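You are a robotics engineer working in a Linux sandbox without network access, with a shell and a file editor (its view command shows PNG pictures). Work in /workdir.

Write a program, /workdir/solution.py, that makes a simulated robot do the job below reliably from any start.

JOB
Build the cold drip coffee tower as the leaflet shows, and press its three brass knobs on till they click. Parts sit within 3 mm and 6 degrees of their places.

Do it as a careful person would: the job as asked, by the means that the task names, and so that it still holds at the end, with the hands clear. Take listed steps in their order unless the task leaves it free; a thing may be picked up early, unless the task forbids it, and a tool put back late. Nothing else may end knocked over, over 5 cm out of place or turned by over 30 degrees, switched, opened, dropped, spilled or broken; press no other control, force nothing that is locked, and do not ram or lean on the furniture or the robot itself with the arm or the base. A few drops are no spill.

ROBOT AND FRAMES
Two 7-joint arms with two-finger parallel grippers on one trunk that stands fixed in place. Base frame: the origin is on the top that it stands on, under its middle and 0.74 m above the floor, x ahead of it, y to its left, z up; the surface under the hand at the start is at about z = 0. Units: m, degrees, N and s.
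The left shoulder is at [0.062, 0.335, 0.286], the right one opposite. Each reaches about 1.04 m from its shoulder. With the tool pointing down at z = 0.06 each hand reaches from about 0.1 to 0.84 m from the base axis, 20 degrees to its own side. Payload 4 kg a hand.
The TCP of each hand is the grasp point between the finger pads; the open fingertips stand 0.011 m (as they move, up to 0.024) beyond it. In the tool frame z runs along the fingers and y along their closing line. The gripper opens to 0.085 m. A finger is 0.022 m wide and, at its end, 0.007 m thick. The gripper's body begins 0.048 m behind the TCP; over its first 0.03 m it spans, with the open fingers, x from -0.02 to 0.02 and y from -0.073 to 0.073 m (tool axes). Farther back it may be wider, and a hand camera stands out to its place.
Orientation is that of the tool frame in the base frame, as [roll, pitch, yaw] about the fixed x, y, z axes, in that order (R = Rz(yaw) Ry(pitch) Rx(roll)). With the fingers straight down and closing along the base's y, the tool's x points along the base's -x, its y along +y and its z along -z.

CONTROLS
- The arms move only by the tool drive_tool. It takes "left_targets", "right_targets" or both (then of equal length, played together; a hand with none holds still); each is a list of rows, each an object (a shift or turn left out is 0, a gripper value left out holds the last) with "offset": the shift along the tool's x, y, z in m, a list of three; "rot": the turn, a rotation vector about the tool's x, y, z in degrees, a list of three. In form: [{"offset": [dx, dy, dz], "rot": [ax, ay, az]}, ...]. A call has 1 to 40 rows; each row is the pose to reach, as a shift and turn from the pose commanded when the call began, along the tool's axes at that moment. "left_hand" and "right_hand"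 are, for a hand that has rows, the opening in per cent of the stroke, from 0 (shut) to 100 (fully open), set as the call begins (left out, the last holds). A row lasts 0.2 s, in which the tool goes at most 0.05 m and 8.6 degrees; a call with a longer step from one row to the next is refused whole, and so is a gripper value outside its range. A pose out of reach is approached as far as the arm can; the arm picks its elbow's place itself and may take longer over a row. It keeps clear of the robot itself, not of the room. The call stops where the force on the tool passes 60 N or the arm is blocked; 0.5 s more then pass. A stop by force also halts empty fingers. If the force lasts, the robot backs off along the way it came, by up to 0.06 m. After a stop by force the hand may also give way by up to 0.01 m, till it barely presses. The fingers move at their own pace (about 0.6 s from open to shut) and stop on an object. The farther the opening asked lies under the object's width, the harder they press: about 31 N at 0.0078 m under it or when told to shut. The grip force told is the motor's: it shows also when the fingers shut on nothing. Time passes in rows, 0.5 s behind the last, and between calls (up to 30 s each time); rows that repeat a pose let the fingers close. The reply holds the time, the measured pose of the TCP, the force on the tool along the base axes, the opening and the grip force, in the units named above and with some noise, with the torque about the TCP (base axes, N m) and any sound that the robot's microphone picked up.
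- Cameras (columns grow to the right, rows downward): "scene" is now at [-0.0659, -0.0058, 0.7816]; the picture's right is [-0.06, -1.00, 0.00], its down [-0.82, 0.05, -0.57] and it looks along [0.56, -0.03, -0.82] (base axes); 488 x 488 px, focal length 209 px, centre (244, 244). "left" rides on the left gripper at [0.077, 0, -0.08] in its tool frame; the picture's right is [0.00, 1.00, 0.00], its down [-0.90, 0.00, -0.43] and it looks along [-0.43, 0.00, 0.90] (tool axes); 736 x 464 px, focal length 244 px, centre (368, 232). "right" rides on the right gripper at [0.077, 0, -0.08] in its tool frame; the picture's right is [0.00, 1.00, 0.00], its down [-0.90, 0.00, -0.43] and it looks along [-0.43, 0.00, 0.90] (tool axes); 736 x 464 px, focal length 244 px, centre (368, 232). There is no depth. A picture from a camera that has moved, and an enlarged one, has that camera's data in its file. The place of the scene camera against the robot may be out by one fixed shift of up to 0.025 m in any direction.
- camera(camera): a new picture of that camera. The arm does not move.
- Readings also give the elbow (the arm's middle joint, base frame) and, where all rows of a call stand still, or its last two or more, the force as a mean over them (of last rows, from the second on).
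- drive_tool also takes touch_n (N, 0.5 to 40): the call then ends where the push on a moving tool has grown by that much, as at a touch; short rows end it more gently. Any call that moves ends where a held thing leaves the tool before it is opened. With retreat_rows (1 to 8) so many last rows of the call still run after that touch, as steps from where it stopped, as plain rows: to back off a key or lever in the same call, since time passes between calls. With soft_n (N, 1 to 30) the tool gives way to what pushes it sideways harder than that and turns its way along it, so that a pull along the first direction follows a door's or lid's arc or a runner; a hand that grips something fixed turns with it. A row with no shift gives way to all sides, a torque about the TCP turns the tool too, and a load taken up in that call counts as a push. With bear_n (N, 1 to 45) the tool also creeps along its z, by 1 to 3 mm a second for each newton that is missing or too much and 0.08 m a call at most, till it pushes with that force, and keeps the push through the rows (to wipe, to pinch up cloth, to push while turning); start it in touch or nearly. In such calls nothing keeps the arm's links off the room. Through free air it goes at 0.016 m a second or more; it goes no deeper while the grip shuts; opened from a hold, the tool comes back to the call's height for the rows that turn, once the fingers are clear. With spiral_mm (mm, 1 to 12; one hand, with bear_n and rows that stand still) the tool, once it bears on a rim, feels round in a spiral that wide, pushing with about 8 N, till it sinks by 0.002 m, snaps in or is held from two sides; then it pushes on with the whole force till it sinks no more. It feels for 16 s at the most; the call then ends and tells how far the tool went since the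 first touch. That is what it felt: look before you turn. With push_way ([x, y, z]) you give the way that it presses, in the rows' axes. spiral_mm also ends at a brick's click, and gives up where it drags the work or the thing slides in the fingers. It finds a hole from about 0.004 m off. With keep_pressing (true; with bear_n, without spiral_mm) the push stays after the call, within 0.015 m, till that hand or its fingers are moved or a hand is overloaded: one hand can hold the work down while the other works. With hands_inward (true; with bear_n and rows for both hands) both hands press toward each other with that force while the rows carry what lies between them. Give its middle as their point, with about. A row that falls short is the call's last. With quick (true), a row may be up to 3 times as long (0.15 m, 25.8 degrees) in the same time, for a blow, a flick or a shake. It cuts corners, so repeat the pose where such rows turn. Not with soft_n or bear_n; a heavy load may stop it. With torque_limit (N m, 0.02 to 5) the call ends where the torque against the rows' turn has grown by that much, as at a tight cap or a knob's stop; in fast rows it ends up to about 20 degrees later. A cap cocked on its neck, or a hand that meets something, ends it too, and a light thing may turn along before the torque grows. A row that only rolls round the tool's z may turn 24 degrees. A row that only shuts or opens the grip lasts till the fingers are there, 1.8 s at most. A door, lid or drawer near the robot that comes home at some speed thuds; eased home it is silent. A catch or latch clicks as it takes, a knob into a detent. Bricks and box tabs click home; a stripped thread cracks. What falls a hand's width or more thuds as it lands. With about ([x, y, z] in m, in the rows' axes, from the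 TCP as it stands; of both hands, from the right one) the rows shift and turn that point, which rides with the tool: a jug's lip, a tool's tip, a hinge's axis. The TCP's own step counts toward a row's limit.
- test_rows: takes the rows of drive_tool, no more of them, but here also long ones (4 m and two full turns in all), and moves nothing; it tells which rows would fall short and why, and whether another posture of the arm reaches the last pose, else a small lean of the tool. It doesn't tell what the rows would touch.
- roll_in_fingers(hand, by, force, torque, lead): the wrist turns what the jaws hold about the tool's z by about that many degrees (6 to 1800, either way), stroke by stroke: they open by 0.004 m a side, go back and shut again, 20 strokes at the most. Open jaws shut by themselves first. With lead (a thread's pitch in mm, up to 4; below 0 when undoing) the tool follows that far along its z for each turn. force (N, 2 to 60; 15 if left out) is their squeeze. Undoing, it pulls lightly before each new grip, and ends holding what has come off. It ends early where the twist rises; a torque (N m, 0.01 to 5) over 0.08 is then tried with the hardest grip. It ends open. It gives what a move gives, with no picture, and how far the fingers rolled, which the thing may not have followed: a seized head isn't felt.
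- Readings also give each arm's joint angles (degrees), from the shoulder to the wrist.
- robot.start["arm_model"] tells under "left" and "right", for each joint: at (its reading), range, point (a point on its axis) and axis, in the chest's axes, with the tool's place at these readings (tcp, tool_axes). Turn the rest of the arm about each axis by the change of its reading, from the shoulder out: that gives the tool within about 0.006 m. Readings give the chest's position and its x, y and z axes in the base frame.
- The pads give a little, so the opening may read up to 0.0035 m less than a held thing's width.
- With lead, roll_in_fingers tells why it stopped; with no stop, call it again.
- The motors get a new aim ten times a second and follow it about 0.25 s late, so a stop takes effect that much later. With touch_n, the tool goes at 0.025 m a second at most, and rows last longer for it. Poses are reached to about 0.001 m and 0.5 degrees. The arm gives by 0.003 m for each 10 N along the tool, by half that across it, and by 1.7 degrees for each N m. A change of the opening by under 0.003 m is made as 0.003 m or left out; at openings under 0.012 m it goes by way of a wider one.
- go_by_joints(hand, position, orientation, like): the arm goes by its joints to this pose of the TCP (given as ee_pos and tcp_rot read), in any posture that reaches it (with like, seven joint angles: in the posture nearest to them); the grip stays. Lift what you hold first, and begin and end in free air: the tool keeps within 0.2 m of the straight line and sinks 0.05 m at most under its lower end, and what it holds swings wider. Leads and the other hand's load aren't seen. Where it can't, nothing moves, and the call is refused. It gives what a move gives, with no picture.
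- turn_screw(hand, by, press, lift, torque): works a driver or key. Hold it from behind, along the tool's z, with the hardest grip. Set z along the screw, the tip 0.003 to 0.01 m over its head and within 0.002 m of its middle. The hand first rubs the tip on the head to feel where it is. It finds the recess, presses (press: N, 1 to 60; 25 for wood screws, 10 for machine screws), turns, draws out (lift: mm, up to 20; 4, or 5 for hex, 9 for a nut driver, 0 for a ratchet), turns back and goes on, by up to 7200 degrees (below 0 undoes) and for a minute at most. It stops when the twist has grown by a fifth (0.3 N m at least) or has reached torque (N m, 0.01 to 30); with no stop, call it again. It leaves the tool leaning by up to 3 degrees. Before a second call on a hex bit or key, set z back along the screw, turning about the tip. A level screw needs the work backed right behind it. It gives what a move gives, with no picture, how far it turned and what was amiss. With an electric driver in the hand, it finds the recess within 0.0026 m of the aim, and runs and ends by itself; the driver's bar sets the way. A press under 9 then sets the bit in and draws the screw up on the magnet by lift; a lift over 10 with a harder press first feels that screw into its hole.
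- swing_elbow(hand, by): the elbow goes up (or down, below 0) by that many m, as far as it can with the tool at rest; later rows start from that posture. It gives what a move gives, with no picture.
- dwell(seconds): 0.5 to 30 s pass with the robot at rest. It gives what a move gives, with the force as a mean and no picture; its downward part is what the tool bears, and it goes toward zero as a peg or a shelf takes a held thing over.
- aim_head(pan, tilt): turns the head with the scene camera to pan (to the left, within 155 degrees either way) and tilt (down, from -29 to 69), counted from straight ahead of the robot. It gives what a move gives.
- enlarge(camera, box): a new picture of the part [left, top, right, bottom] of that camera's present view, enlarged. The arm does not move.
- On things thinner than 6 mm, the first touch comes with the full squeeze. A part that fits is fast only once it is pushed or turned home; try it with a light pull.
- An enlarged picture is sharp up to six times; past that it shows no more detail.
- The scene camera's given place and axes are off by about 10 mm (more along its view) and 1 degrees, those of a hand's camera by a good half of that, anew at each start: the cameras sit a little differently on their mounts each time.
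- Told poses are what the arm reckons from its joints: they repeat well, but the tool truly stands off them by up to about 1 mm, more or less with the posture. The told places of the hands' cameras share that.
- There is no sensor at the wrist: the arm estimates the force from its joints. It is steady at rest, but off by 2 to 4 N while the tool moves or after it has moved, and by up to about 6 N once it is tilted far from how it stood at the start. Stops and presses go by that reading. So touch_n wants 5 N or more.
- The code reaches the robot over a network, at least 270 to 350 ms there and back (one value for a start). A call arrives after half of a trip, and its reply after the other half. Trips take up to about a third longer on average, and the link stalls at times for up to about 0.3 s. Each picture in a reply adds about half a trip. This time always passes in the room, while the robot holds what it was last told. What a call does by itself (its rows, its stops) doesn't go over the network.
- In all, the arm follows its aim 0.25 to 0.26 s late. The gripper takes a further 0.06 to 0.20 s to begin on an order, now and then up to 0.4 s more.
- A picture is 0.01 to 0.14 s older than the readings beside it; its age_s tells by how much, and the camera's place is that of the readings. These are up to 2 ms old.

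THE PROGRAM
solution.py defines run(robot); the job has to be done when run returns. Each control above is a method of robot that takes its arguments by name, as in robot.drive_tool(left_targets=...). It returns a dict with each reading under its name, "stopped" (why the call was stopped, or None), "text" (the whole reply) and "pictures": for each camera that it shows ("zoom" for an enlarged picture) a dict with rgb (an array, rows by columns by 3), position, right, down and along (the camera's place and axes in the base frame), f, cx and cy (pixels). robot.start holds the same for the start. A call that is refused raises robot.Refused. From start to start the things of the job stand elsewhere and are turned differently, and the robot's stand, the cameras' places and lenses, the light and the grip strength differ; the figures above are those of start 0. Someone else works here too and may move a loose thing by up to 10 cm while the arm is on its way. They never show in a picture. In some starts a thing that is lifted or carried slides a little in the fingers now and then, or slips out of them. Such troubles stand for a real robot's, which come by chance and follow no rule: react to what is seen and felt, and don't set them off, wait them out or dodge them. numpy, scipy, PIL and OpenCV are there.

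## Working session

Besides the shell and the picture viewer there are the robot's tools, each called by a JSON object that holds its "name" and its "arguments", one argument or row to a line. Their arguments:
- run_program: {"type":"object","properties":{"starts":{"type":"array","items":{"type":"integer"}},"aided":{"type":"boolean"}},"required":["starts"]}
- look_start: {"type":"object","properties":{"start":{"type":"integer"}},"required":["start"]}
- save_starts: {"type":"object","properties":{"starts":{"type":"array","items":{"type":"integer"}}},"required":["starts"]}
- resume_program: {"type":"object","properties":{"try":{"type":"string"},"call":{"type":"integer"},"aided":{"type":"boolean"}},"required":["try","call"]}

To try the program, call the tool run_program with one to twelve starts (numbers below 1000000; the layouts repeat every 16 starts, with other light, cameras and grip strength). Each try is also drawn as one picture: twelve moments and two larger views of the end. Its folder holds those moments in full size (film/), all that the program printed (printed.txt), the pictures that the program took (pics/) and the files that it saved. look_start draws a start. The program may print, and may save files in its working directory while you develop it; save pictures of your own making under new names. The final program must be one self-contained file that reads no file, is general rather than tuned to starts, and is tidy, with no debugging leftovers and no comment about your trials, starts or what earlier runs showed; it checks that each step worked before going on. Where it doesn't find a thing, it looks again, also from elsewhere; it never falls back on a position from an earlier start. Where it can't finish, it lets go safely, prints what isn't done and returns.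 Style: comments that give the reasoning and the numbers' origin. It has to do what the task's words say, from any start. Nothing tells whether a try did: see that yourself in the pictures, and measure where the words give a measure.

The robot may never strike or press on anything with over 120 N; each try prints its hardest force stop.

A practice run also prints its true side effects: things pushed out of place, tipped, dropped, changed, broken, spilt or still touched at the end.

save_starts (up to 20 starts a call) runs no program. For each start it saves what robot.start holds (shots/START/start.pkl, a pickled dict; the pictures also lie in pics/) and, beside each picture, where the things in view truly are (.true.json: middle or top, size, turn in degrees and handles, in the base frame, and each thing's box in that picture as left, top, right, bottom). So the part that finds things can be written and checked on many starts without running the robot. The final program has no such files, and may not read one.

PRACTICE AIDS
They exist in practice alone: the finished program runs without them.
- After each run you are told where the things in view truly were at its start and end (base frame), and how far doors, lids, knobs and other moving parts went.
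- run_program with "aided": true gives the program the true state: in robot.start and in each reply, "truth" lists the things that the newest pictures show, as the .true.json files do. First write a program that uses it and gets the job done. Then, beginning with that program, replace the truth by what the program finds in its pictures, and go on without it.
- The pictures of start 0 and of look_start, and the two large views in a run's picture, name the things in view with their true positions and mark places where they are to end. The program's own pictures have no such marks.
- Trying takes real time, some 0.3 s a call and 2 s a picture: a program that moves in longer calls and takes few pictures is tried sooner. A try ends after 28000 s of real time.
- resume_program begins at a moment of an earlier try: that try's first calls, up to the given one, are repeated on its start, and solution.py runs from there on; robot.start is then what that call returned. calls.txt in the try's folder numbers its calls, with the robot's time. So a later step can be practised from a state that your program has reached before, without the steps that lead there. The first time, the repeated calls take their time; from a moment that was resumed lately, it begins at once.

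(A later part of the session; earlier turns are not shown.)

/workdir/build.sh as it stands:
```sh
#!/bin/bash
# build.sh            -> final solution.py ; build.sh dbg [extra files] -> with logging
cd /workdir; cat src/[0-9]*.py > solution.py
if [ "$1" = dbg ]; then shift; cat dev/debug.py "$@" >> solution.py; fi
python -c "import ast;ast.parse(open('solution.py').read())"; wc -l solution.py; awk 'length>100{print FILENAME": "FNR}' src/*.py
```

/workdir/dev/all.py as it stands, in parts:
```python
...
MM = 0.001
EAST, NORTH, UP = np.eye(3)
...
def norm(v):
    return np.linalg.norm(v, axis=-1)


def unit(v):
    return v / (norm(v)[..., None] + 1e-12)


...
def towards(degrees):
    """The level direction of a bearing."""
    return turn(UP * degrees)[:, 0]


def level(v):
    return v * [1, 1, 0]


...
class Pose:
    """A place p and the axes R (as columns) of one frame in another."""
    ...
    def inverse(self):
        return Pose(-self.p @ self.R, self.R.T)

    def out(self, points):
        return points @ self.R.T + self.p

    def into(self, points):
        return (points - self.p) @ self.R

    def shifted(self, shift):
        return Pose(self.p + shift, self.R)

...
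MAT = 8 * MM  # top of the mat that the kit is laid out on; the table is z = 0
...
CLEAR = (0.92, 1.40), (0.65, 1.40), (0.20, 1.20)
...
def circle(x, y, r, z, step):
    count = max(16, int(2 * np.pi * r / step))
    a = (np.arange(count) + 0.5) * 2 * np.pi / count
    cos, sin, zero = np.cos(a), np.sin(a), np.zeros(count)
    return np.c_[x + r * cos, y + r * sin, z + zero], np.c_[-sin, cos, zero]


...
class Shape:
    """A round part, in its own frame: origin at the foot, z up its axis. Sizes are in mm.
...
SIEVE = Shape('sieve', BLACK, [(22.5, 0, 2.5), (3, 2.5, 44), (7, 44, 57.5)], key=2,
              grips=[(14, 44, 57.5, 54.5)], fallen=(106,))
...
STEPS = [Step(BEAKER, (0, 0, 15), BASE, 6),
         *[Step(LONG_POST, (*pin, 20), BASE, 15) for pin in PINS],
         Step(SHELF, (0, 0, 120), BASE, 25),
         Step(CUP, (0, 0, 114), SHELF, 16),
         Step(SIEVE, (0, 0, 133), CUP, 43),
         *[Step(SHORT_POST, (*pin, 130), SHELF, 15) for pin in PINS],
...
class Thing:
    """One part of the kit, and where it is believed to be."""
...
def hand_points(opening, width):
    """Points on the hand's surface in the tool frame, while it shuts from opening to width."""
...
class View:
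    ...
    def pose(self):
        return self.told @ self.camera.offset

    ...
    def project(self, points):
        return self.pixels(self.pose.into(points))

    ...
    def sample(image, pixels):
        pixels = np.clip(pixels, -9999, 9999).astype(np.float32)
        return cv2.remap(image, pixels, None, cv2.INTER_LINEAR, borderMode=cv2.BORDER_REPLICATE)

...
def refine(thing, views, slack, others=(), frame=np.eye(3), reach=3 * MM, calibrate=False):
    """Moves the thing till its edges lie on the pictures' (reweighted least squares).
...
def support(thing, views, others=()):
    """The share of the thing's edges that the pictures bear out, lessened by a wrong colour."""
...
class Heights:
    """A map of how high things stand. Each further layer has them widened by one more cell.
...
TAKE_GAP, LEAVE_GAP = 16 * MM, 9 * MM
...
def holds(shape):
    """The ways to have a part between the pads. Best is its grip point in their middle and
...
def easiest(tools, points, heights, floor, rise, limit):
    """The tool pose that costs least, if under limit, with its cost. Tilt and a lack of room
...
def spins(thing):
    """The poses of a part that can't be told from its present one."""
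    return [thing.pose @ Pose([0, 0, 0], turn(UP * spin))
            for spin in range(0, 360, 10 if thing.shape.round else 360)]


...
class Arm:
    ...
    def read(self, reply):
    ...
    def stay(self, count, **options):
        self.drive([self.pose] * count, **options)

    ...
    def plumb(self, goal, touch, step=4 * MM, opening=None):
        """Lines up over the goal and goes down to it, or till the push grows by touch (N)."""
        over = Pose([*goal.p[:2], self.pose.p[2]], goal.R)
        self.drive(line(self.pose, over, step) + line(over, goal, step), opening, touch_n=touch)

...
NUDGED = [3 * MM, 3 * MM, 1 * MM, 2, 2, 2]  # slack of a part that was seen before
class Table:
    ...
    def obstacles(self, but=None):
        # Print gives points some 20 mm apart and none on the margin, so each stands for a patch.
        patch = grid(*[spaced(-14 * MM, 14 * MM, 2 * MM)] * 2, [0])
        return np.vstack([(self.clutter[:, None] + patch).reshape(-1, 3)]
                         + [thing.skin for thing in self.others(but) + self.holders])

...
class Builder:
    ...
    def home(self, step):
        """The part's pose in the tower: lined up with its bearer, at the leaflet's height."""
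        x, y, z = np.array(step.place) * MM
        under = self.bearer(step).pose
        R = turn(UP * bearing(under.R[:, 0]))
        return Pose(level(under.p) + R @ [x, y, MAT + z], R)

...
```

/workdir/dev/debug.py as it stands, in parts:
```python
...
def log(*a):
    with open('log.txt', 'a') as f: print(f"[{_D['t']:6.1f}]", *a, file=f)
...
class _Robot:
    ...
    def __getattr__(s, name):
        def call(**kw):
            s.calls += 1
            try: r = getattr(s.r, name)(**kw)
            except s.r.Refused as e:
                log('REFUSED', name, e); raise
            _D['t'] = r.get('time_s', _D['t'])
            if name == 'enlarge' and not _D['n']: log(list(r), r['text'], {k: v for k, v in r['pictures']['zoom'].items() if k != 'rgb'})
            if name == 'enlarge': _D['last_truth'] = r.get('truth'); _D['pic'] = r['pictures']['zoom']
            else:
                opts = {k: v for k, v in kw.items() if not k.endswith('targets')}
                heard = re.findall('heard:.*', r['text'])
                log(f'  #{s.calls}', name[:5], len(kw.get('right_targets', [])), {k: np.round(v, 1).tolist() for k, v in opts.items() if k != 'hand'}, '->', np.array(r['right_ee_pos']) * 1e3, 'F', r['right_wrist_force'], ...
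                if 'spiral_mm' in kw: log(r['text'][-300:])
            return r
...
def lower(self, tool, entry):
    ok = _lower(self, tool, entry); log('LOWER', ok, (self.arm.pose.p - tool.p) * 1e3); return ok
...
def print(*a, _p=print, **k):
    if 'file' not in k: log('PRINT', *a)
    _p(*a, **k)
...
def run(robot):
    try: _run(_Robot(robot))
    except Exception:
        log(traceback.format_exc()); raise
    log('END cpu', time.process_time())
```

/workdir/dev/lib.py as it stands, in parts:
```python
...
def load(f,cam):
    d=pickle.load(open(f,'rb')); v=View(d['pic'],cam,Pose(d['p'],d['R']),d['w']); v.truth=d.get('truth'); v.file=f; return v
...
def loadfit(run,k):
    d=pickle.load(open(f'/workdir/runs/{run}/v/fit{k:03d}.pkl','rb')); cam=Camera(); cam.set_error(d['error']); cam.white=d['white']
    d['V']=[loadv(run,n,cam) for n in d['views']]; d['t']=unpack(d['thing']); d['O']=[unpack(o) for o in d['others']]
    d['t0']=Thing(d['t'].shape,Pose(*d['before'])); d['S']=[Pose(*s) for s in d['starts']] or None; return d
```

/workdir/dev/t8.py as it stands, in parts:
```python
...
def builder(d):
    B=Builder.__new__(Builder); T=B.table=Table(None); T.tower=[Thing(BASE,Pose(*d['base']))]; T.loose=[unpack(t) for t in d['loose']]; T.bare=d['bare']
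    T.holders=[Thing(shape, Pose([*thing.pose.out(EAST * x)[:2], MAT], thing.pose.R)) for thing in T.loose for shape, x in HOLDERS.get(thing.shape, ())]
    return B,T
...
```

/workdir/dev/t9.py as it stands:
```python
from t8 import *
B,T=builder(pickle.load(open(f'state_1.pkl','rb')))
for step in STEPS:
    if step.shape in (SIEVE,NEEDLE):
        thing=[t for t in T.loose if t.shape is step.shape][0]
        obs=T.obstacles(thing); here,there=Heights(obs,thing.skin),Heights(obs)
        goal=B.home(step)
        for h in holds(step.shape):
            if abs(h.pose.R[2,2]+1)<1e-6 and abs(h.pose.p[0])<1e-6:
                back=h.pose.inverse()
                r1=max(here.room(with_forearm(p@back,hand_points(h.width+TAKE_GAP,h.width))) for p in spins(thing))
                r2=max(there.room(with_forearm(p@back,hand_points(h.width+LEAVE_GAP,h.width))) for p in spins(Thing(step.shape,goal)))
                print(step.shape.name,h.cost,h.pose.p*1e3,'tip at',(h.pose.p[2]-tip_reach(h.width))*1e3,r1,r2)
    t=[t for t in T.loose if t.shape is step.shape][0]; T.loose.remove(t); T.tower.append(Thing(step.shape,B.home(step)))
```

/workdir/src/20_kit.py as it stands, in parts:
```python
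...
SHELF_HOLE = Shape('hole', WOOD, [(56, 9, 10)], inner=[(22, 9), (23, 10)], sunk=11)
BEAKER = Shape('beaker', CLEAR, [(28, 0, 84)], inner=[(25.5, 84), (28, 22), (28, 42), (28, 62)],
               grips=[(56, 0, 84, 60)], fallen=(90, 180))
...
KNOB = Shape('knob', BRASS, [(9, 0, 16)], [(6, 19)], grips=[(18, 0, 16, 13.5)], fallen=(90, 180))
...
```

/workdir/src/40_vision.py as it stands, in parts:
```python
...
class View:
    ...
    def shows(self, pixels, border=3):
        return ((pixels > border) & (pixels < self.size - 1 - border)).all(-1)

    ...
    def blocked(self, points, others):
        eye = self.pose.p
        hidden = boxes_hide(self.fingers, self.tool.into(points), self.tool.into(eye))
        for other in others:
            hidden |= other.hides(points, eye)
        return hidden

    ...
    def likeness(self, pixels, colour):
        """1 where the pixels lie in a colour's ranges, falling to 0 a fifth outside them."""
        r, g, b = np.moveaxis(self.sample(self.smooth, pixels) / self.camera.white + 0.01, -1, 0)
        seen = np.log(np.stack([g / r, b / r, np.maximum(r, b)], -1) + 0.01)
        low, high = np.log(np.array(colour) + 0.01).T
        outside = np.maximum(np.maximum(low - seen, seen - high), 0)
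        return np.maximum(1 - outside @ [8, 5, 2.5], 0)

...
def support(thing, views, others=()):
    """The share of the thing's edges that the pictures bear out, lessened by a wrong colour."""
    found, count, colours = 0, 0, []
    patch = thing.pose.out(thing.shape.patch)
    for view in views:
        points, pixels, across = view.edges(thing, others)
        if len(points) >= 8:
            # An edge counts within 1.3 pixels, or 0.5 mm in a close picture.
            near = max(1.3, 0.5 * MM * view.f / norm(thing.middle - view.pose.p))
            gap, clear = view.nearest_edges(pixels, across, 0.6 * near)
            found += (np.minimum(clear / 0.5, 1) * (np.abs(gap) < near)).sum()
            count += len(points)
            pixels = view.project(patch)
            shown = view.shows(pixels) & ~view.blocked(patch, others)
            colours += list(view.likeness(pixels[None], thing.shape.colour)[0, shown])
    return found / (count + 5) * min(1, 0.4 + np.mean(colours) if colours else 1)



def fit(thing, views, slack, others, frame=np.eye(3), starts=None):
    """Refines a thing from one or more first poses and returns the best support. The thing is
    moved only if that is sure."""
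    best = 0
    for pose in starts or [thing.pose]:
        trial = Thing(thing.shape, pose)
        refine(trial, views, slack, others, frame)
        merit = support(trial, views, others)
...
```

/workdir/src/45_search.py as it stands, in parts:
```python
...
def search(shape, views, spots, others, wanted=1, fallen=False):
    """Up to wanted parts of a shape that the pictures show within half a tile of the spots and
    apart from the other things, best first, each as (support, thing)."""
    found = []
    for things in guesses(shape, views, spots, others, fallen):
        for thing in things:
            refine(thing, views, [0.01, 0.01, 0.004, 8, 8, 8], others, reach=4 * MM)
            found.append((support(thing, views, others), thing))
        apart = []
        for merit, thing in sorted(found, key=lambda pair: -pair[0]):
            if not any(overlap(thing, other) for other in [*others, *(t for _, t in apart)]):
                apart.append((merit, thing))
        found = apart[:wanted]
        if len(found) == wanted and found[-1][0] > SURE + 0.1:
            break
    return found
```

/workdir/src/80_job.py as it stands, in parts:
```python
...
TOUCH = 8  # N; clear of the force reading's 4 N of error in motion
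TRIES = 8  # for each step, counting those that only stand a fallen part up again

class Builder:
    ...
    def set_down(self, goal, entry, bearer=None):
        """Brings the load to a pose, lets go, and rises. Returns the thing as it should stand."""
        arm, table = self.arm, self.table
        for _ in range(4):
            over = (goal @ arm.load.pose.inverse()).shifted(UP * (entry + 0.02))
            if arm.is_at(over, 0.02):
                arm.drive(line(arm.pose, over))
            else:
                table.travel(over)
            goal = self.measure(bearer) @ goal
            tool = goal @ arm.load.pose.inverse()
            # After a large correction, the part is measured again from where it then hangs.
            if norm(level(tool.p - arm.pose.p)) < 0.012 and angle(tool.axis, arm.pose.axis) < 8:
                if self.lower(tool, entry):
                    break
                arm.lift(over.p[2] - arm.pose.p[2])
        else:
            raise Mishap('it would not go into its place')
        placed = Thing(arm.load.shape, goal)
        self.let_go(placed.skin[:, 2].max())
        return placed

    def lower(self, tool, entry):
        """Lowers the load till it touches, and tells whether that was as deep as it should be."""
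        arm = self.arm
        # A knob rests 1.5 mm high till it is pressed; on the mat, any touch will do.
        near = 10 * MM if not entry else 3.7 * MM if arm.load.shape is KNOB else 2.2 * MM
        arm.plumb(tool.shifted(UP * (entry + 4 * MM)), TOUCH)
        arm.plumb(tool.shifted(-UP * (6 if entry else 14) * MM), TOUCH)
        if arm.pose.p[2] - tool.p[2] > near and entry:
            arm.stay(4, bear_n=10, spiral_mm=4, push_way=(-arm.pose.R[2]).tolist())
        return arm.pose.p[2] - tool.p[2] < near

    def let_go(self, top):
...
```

View /workdir/pics/sf.png

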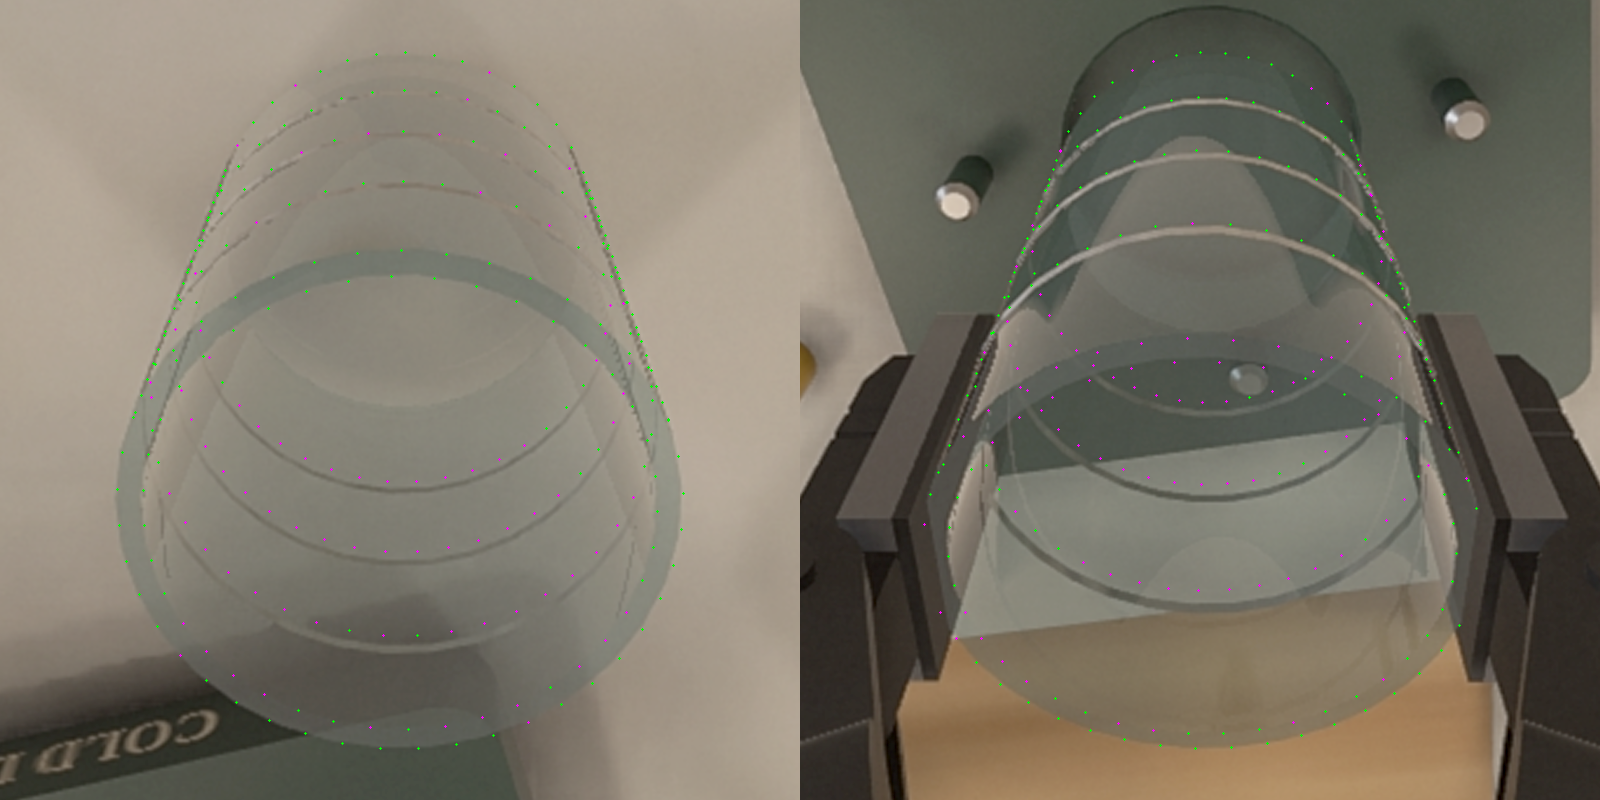

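```bash
cd /workdir/dev && cat > t10.py <<'EOF'
from lib import *
run='013_start33'; ims=[]
RIM=Shape('b',CLEAR,[(28,0,84)],inner=[(25.5,84)])
for k,z in ((1,None),(2,71.6),(19,None)):
    d=loadfit(run,k); v=d['V'][0]; t=d['t']
    if z: pose=Pose(v.tool.p-UP*z*MM)
    else: pose=Pose([*t.pose.p[:2],MAT if k==1 else .023])
    t=Thing(RIM,pose); refine(t,[v],[.002,.002,1e-5,.01,.01,1]); print(t.middle*1e3, support(t,[v]))
    g=v.smooth.mean(2); eye=t.pose.into(v.pose.p)
    for side in (1,-1):
        hs=np.arange(15,72,.25); prof=[]
        for h in hs:
            P=circle(0,0,.028,h*MM,.001)[0]; P=P[side*(unit(level(P))@unit(level(eye)))>.8]
            prof.append(v.sample(g,v.project(t.pose.out(P))[None]).mean())
        prof=np.array(prof); r=np.abs(prof[6:-6]-(prof[:-12]+prof[12:])/2); H=hs[6:-6]
        print(side,[(H[m][np.argmax(r[m])],round(r[m].max(),1)) for c in (24,44,64) for m in [np.abs(H-c)<5]])
EOF
OMP_NUM_THREADS=1 python t10.py
cat > t11.py <<'EOF'
from lib import *
rng=np.random.default_rng(0)
def edge_support(t,V,O):
    s=t.shape; c=s.colour; s.colour=((0,99),(0,99),(0,99)); m=support(t,V,O); s.colour=c; return m
for run in sys.argv[1:]:
  for f in sorted(glob.glob(f'/workdir/runs/{run}/v/fit*.pkl')):
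    k=int(f[-7:-4]); d=loadfit(run,k); t,V,O=d['t'],d['V'],d['O']
    if len(V)>1: continue
    u=Thing(t.shape,t.pose); refine(u,V,d['slack'],O,d['frame'])
    W=[]
    for _ in range(12):
        w=Thing(t.shape,t.pose.shifted(towards(rng.uniform(0,360))*rng.uniform(.012,.04))); refine(w,V,NUDGED,O)
        if norm(w.middle-t.middle)>.004: W.append((edge_support(w,V,O),support(w,V,O)))
    print(k,t.shape.name,f"{support(u,V,O):.2f} {edge_support(u,V,O):.2f} wrong",np.max(W,0))
EOF
OMP_NUM_THREADS=1 python t11.py 013_start33 | column -c 200
```

```text
[577.3   -1.91  50.  ] 0.8399065617895193
1 [(np.float64(26.25), np.float32(0.6)), (np.float64(46.0), np.float32(0.8)), (np.float64(64.5), np.float32(1.8))]
-1 [(np.float64(25.25), np.float32(10.9)), (np.float64(45.25), np.float32(9.2)), (np.float64(65.25), np.float32(10.9))]
[437.18 -27.94  90.  ] 0.7123799214497775
1 [(np.float64(24.75), np.float32(18.8)), (np.float64(44.5), np.float32(23.6)), (np.float64(64.25), np.float32(33.2))]
-1 [(np.float64(25.5), np.float32(10.0)), (np.float64(45.25), np.float32(32.1)), (np.float64(65.0), np.float32(22.3))]
[428.92 -29.44  65.  ] 0.904698984936229
1 [(np.float64(23.75), np.float32(7.8)), (np.float64(44.0), np.float32(14.1)), (np.float64(64.0), np.float32(22.8))]
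-1 [(np.float64(25.25), np.float32(5.2)), (np.float64(45.25), np.float32(10.0)), (np.float64(65.25), np.float32(14.4))]bash: column: command not found
Exception ignored on flushing sys.stdout:
BrokenPipeError: [Errno 32] Broken pipe
```

```bash
cd /workdir/dev && sed -i 's/(28, 22), (28, 42), (28, 62)/(28, 25), (28, 45), (28, 65)/' ../src/20_kit.py && OMP_NUM_THREADS=1 python t11.py 013_start33 | paste - - - 
```

```text
1 beaker 0.82 0.82 wrong [0.3 0.3]	2 beaker 0.77 0.77 wrong [0.39 0.39]	3 base 0.78 0.78 wrong [0.34 0.34]
4 beaker 0.82 0.82 wrong [0.25 0.25]	5 base 0.79 0.79 wrong [0.36 0.36]	6 beaker 0.80 0.80 wrong [0.3 0.3]
7 base 0.76 0.76 wrong [0.34 0.34]	8 beaker 0.81 0.81 wrong [0.29 0.29]	9 base 0.76 0.76 wrong [0.36 0.36]
10 beaker 0.82 0.82 wrong [0.4 0.4]	16 beaker 0.85 0.85 wrong [0.36 0.36]	17 beaker 0.82 0.82 wrong [0.31 0.31]
18 base 0.81 0.81 wrong [0.35 0.35]	19 beaker 0.88 0.88 wrong [0.39 0.39]	20 long post 0.81 0.81 wrong [0.3 0.3]
21 long post 0.75 0.75 wrong [0.44 0.44]	22 base 0.85 0.85 wrong [0.35 0.35]	23 long post 0.73 0.73 wrong [0.28 0.28]
24 long post 0.85 0.85 wrong [0.38 0.38]	25 long post 0.73 0.73 wrong [0.39 0.34]	26 base 0.79 0.79 wrong [0.36 0.36]
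27 long post 0.73 0.73 wrong [0.26 0.26]	28 long post 0.79 0.79 wrong [0.31 0.31]	29 long post 0.74 0.74 wrong [0.52 0.51]
30 base 0.90 0.90 wrong [0.42 0.42]	31 long post 0.78 0.78 wrong [0.38 0.37]	32 shelf 0.85 0.85 wrong [0.32 0.32]
33 shelf 0.84 0.84 wrong [0.29 0.29]	34 base 0.93 0.93 wrong [0.75 0.75]	35 shelf 0.82 0.82 wrong [0.36 0.36]
36 cup 0.84 0.84 wrong [0.25 0.22]	37 cup 0.79 0.79 wrong [0.24 0.24]	38 shelf 0.64 0.65 wrong [0.3  0.29]
39 cup 0.87 0.87 wrong [0.24 0.24]	40 sieve 0.82 0.82 wrong [0.32 0.32]	41 sieve 0.80 0.80 wrong [0.32 0.28]
42 cup 0.80 0.80 wrong [0.26 0.26]	43 sieve 0.72 0.72 wrong [0.31 0.17]	44 short post 0.85 0.85 wrong [0.31 0.31]
45 short post 0.43 0.73 wrong [0.56 0.51]	46 short post 0.43 0.73 wrong [0.51 0.51]	47 shelf 0.77 0.77 wrong [0.38 0.38]
48 short post 0.38 0.85 wrong [0.28 0.13]	50 short post 0.83 0.83 wrong [0.28 0.28]	51 short post 0.73 0.73 wrong [0.63 0.35]
52 shelf 0.71 0.71 wrong [0.28 0.26]	53 short post 0.83 0.83 wrong [0.4  0.18]	54 short post 0.83 0.83 wrong [0.29 0.21]
55 short post 0.75 0.75 wrong [0.48 0.48]	56 shelf 0.74 0.74 wrong [0.36 0.36]	57 short post 0.80 0.80 wrong [0.41 0.35]
58 shelf 0.90 0.90 wrong [0.37 0.37]	59 shelf 0.86 0.86 wrong [0.33 0.33]	60 shelf 0.92 0.92 wrong [0.52 0.52]
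61 shelf 0.89 0.89 wrong [0.34 0.34]	62 knob 0.85 0.85 wrong [0.33 0.2 ]	63 knob 0.72 0.72 wrong [0.58 0.58]
64 shelf 0.84 0.84 wrong [0.22 0.22]	65 knob 0.88 0.88 wrong [0.44 0.17]	66 knob 0.83 0.83 wrong [0.33 0.15]
67 knob 0.72 0.72 wrong [0.62 0.62]	68 shelf 0.83 0.83 wrong [0.32 0.32]	69 knob 0.84 0.84 wrong [0.4  0.36]
70 knob 0.82 0.82 wrong [0.34 0.13]	71 knob 0.80 0.80 wrong [0.71 0.71]	72 shelf 0.84 0.84 wrong [0.31 0.31]
73 knob 0.81 0.81 wrong [0.32 0.2 ]	74 bowl 0.86 0.86 wrong [0.29 0.29]	75 bowl 0.73 0.73 wrong [0.24 0.24]
76 shelf 0.63 0.63 wrong [0.3  0.29]	77 bowl 0.87 0.87 wrong [0.31 0.31]	78 needle 0.85 0.85 wrong [0.25 0.17]
79 needle 0.79 0.79 wrong [0.45 0.18]	80 bowl 0.81 0.86 wrong [0.33 0.25]	81 needle 0.80 0.80 wrong [0.39 0.17]
82 lid 0.82 0.82 wrong [0.29 0.29]	83 lid 0.75 0.75 wrong [0.32 0.27]	84 bowl 0.86 0.86 wrong [0.42 0.42]
85 lid 0.78 0.78 wrong [0.25 0.25]		
```

```bash
cd /workdir && python - <<'EOF'
def sub(p,a,b):
    s=open(p).read(); assert s.count(a)==1,(p,a,s.count(a)); open(p,'w').write(s.replace(a,b))
sub('src/40_vision.py','''    """The share of the thing's edges that the pictures bear out, lessened by a wrong colour."""
    found, count, colours = 0, 0, []
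    patch = thing.pose.out(thing.shape.patch)
    for view in views:''','''    """The share of the thing's edges that the pictures bear out."""
    found, count = 0, 0
    for view in views:''')
sub('src/40_vision.py','''            count += len(points)
            pixels = view.project(patch)
            shown = view.shows(pixels) & ~view.blocked(patch, others)
            colours += list(view.likeness(pixels[None], thing.shape.colour)[0, shown])
    return found / (count + 5) * min(1, 0.4 + np.mean(colours) if colours else 1)


''','''            count += len(points)
    return found / (count + 5)


def right_colour(thing, views, others):
    """1 if the thing has its colour in most pictures, falling to 0.4 if in none. It is for
    telling new finds apart only: close by, a glossy part mirrors what stands next to it."""
    patch, colours = thing.pose.out(thing.shape.patch), []
    for view in views:
        pixels = view.project(patch)
        shown = view.shows(pixels) & ~view.blocked(patch, others)
        colours += list(view.likeness(pixels[None], thing.shape.colour)[0, shown])
    return min(1, 0.4 + np.mean(colours)) if colours else 1

''')
sub('src/45_search.py',"found.append((support(thing, views, others), thing))","found.append((support(thing, views, others) * right_colour(thing, views, others), thing))")
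sub('src/80_job.py','''        for _ in range(4):
            over = (goal''','''        for aside in PROBES:
            over = (goal''')
sub('src/80_job.py',"if self.lower(tool, entry):","if self.lower(tool.shifted(aside), entry):")
sub('src/80_job.py','''        """Lowers the load till it touches, and tells whether that was as deep as it should be."""
        arm = self.arm
        # A knob rests 1.5 mm high till it is pressed; on the mat, any touch will do.
        near = 10 * MM if not entry else 3.7 * MM if arm.load.shape is KNOB else 2.2 * MM
        arm.plumb(tool.shifted(UP * (entry + 4 * MM)), TOUCH)
        arm.plumb(tool.shifted(-UP * (6 if entry else 14) * MM), TOUCH)
        if arm.pose.p[2] - tool.p[2] > near and entry:
            arm.stay(4, bear_n=10, spiral_mm=4, push_way=(-arm.pose.R[2]).tolist())
        return arm.pose.p[2] - tool.p[2] < near
''','''        """Lowers the load till it touches. Tells whether it went in or stands on a rim."""
        arm = self.arm
        arm.plumb(tool.shifted(UP * (entry + 4 * MM)), TOUCH)
        arm.plumb(tool.shifted(-UP * (6 if entry else 14) * MM), TOUCH)
        return arm.pose.p[2] - tool.p[2] < (0.6 * entry if entry else 10 * MM)
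''')
sub('src/80_job.py','''TRIES = 8 ''','''# A part goes in from 1.5 mm off. If it stands on a rim thrice, the places round about are tried.
PROBES = [np.zeros(3)] * 3 + [towards(way) * 2 * MM for way in (0, 180, 60, 240, 120, 300)]
TRIES = 8 ''')
sub('dev/debug.py',"log('END cpu', time.process_time())","import resource; log('END cpu', time.process_time(), 'MB', resource.getrusage(0).ru_maxrss // 1024)")
sub('dev/debug.py',"(r['stopped'] or '')[:95].replace('(right hand)', '')","re.sub('stopped in (row .*?) : the force on the tool changed by as much.*', r'TOUCH \\1', (r['stopped'] or '').replace('(right hand)', ''))[:200]")
EOF
cd dev; OMP_NUM_THREADS=1 python t9.py; grep -n "SIEVE = " -A1 ../src/20_kit.py; OMP_NUM_THREADS=1 python t8.py 1 | cut -c1-80
```

```text
sieve 0.0 [-0.    0.   69.46] tip at 44.50000000000001 11 11
sieve 1.5 [-0.    0.   66.46] tip at 41.5 11 2
sieve 3.5 [-0.    0.   72.46] tip at 47.50000000000001 11 11
sieve 7.0 [-0.    0.   75.46] tip at 50.49999999999999 11 11
needle 0.0 [-0.    0.   81.96] tip at 57.0 11 1
needle 1.5 [-0.    0.   78.96] tip at 54.0 11 1
needle 3.5 [-0.    0.   84.96] tip at 60.00000000000001 11 3
needle 8.0 [-0.    0.   87.96] tip at 63.0 11 3
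193:SIEVE = Shape('sieve', BLACK, [(22.5, 0, 2.5), (3, 2.5, 44), (7, 44, 57.5)], key=2,
194-              grips=[(14, 44, 57.5, 54.5)], fallen=(106,))
start 1
beaker     0.5s 0.1s c 0.07 h0.0 1 t 0 tilt  0/ 0 head 210/215 room 11/11 | n15 
long post  2.0s 0.1s c 1.54 h0.0 1 t 0 tilt  0/ 0 head 180/225 room 11/ 4 | n11 
long post  0.4s 0.1s c 0.87 h0.0 1 t 0 tilt  0/ 0 head 170/135 room 11/ 5 | n14 
long post  0.7s 0.1s c 1.58 h0.0 1 t 0 tilt  0/ 0 head 190/145 room 11/ 4 | n14 
shelf      0.5s 0.1s c 2.92 h2.0 1 t 0 tilt  0/ 0 head 135/135 room 11/ 5 | n14 
cup        0.4s 0.1s c 0.05 h0.0 1 t 0 tilt  0/ 0 head 200/215 room 11/11 | n14 
sieve      1.2s 0.1s c 4.17 h2.5 1 t 1 tilt 10/10 head 210/215 room 11/11 | n12 
short post 0.8s 0.1s c 0.05 h0.0 1 t 0 tilt  0/ 0 head 270/215 room 11/11 | n14 
short post 0.5s 0.1s c 0.07 h0.0 1 t 0 tilt  0/ 0 head 280/225 room 11/10 | n15 
short post 0.2s 0.1s c 0.05 h0.0 1 t 0 tilt  0/ 0 head 240/225 room 11/10 | n11 
shelf      0.2s 0.1s c 2.97 h2.0 1 t 1 tilt  1/ 0 head 315/315 room 11/ 5 | n18 
knob       1.9s 0.1s c 1.61 h0.0 1 t 1 tilt  1/ 0 head 270/215 room 10/ 4 | n14 
knob       1.2s 0.1s c 1.61 h0.0 1 t 1 tilt  1/ 0 head 230/175 room  5/ 5 | n15 
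knob       0.8s 0.1s c 2.99 h1.4 1 t 0 tilt  0/ 0 head 270/185 room  5/ 5 | n23 
bowl       0.4s 0.1s c 0.04 h0.0 1 t 0 tilt  0/ 0 head 230/215 room 11/11 | n14 
needle     6.7s 0.1s c 6.55 h3.5 1 t 0 tilt  0/ 0 head 240/215 room 11/ 3 | n13 
lid        0.4s 0.1s c 0.05 h0.0 1 t 0 tilt  0/ 0 head 220/215 room 11/11 | n14 
```

```bash
cd /workdir/dev && cat > t9.py <<'EOF'
from t8 import *
B,T=builder(pickle.load(open(f'state_1.pkl','rb')))
for step in STEPS:
    if step.shape in (SIEVE,):
        thing=[t for t in T.loose if t.shape is step.shape][0]
        obs=T.obstacles(thing); here,there=Heights(obs,thing.skin),Heights(obs)
        goal=B.home(step); print(thing.tilt, thing.pose.p, goal.p)
        for h in holds(step.shape):
            if h.cost<.1 and abs(h.pose.R[2,2]+1)<.02:
                back=h.pose.inverse()
                print(h.pose.p*1e3,h.pose.R[2],easiest([p@back for p in spins(thing)],hand_points(h.width+TAKE_GAP,h.width),here,MAT,.15,60)[1],
                easiest([p@back for p in spins(Thing(step.shape,goal))],hand_points(h.width+LEAVE_GAP,h.width),there,MAT,.1,60)[1])
        print([round(h.cost,1) for h in holds(SIEVE) if abs(h.pose.R[2,2]+1)<1e-6])
    t=[t for t in T.loose if t.shape is step.shape][0]; T.loose.remove(t); T.tower.append(Thing(step.shape,B.home(step)))
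EOF
OMP_NUM_THREADS=1 python t9.py
```

```text
0.6452550430432208 [ 0.69 -0.04  0.01] [ 0.44 -0.03  0.14]
[-0.    0.   69.46] [-0.  0. -1.] 60 0.015863828639706336
[ 9.46  0.   68.64] [ 0.17  0.   -0.98] 0.9093933061587127 3.836862459948616
[-9.46  0.   68.64] [-0.17  0.   -0.98] 0.8162709855564028 3.8386362373261433
[np.float64(0.0), np.float64(1.5), np.float64(3.5), np.float64(7.0), np.float64(1.4), np.float64(2.9), np.float64(4.9), np.float64(8.4), np.float64(1.4), np.float64(2.9), np.float64(4.9), np.float64(8.4), np.float64(2.8), np.float64(4.3), np.float64(6.3), np.float64(9.8), np.float64(2.8), np.float64(4.3), np.float64(6.3), np.float64(9.8)]
```

```bash
cd /workdir && ./build.sh dbg
```

```text
1616 solution.py
src/45_search.py: 103
src/50_planning.py: 185
src/70_table.py: 130
src/70_table.py: 149
```

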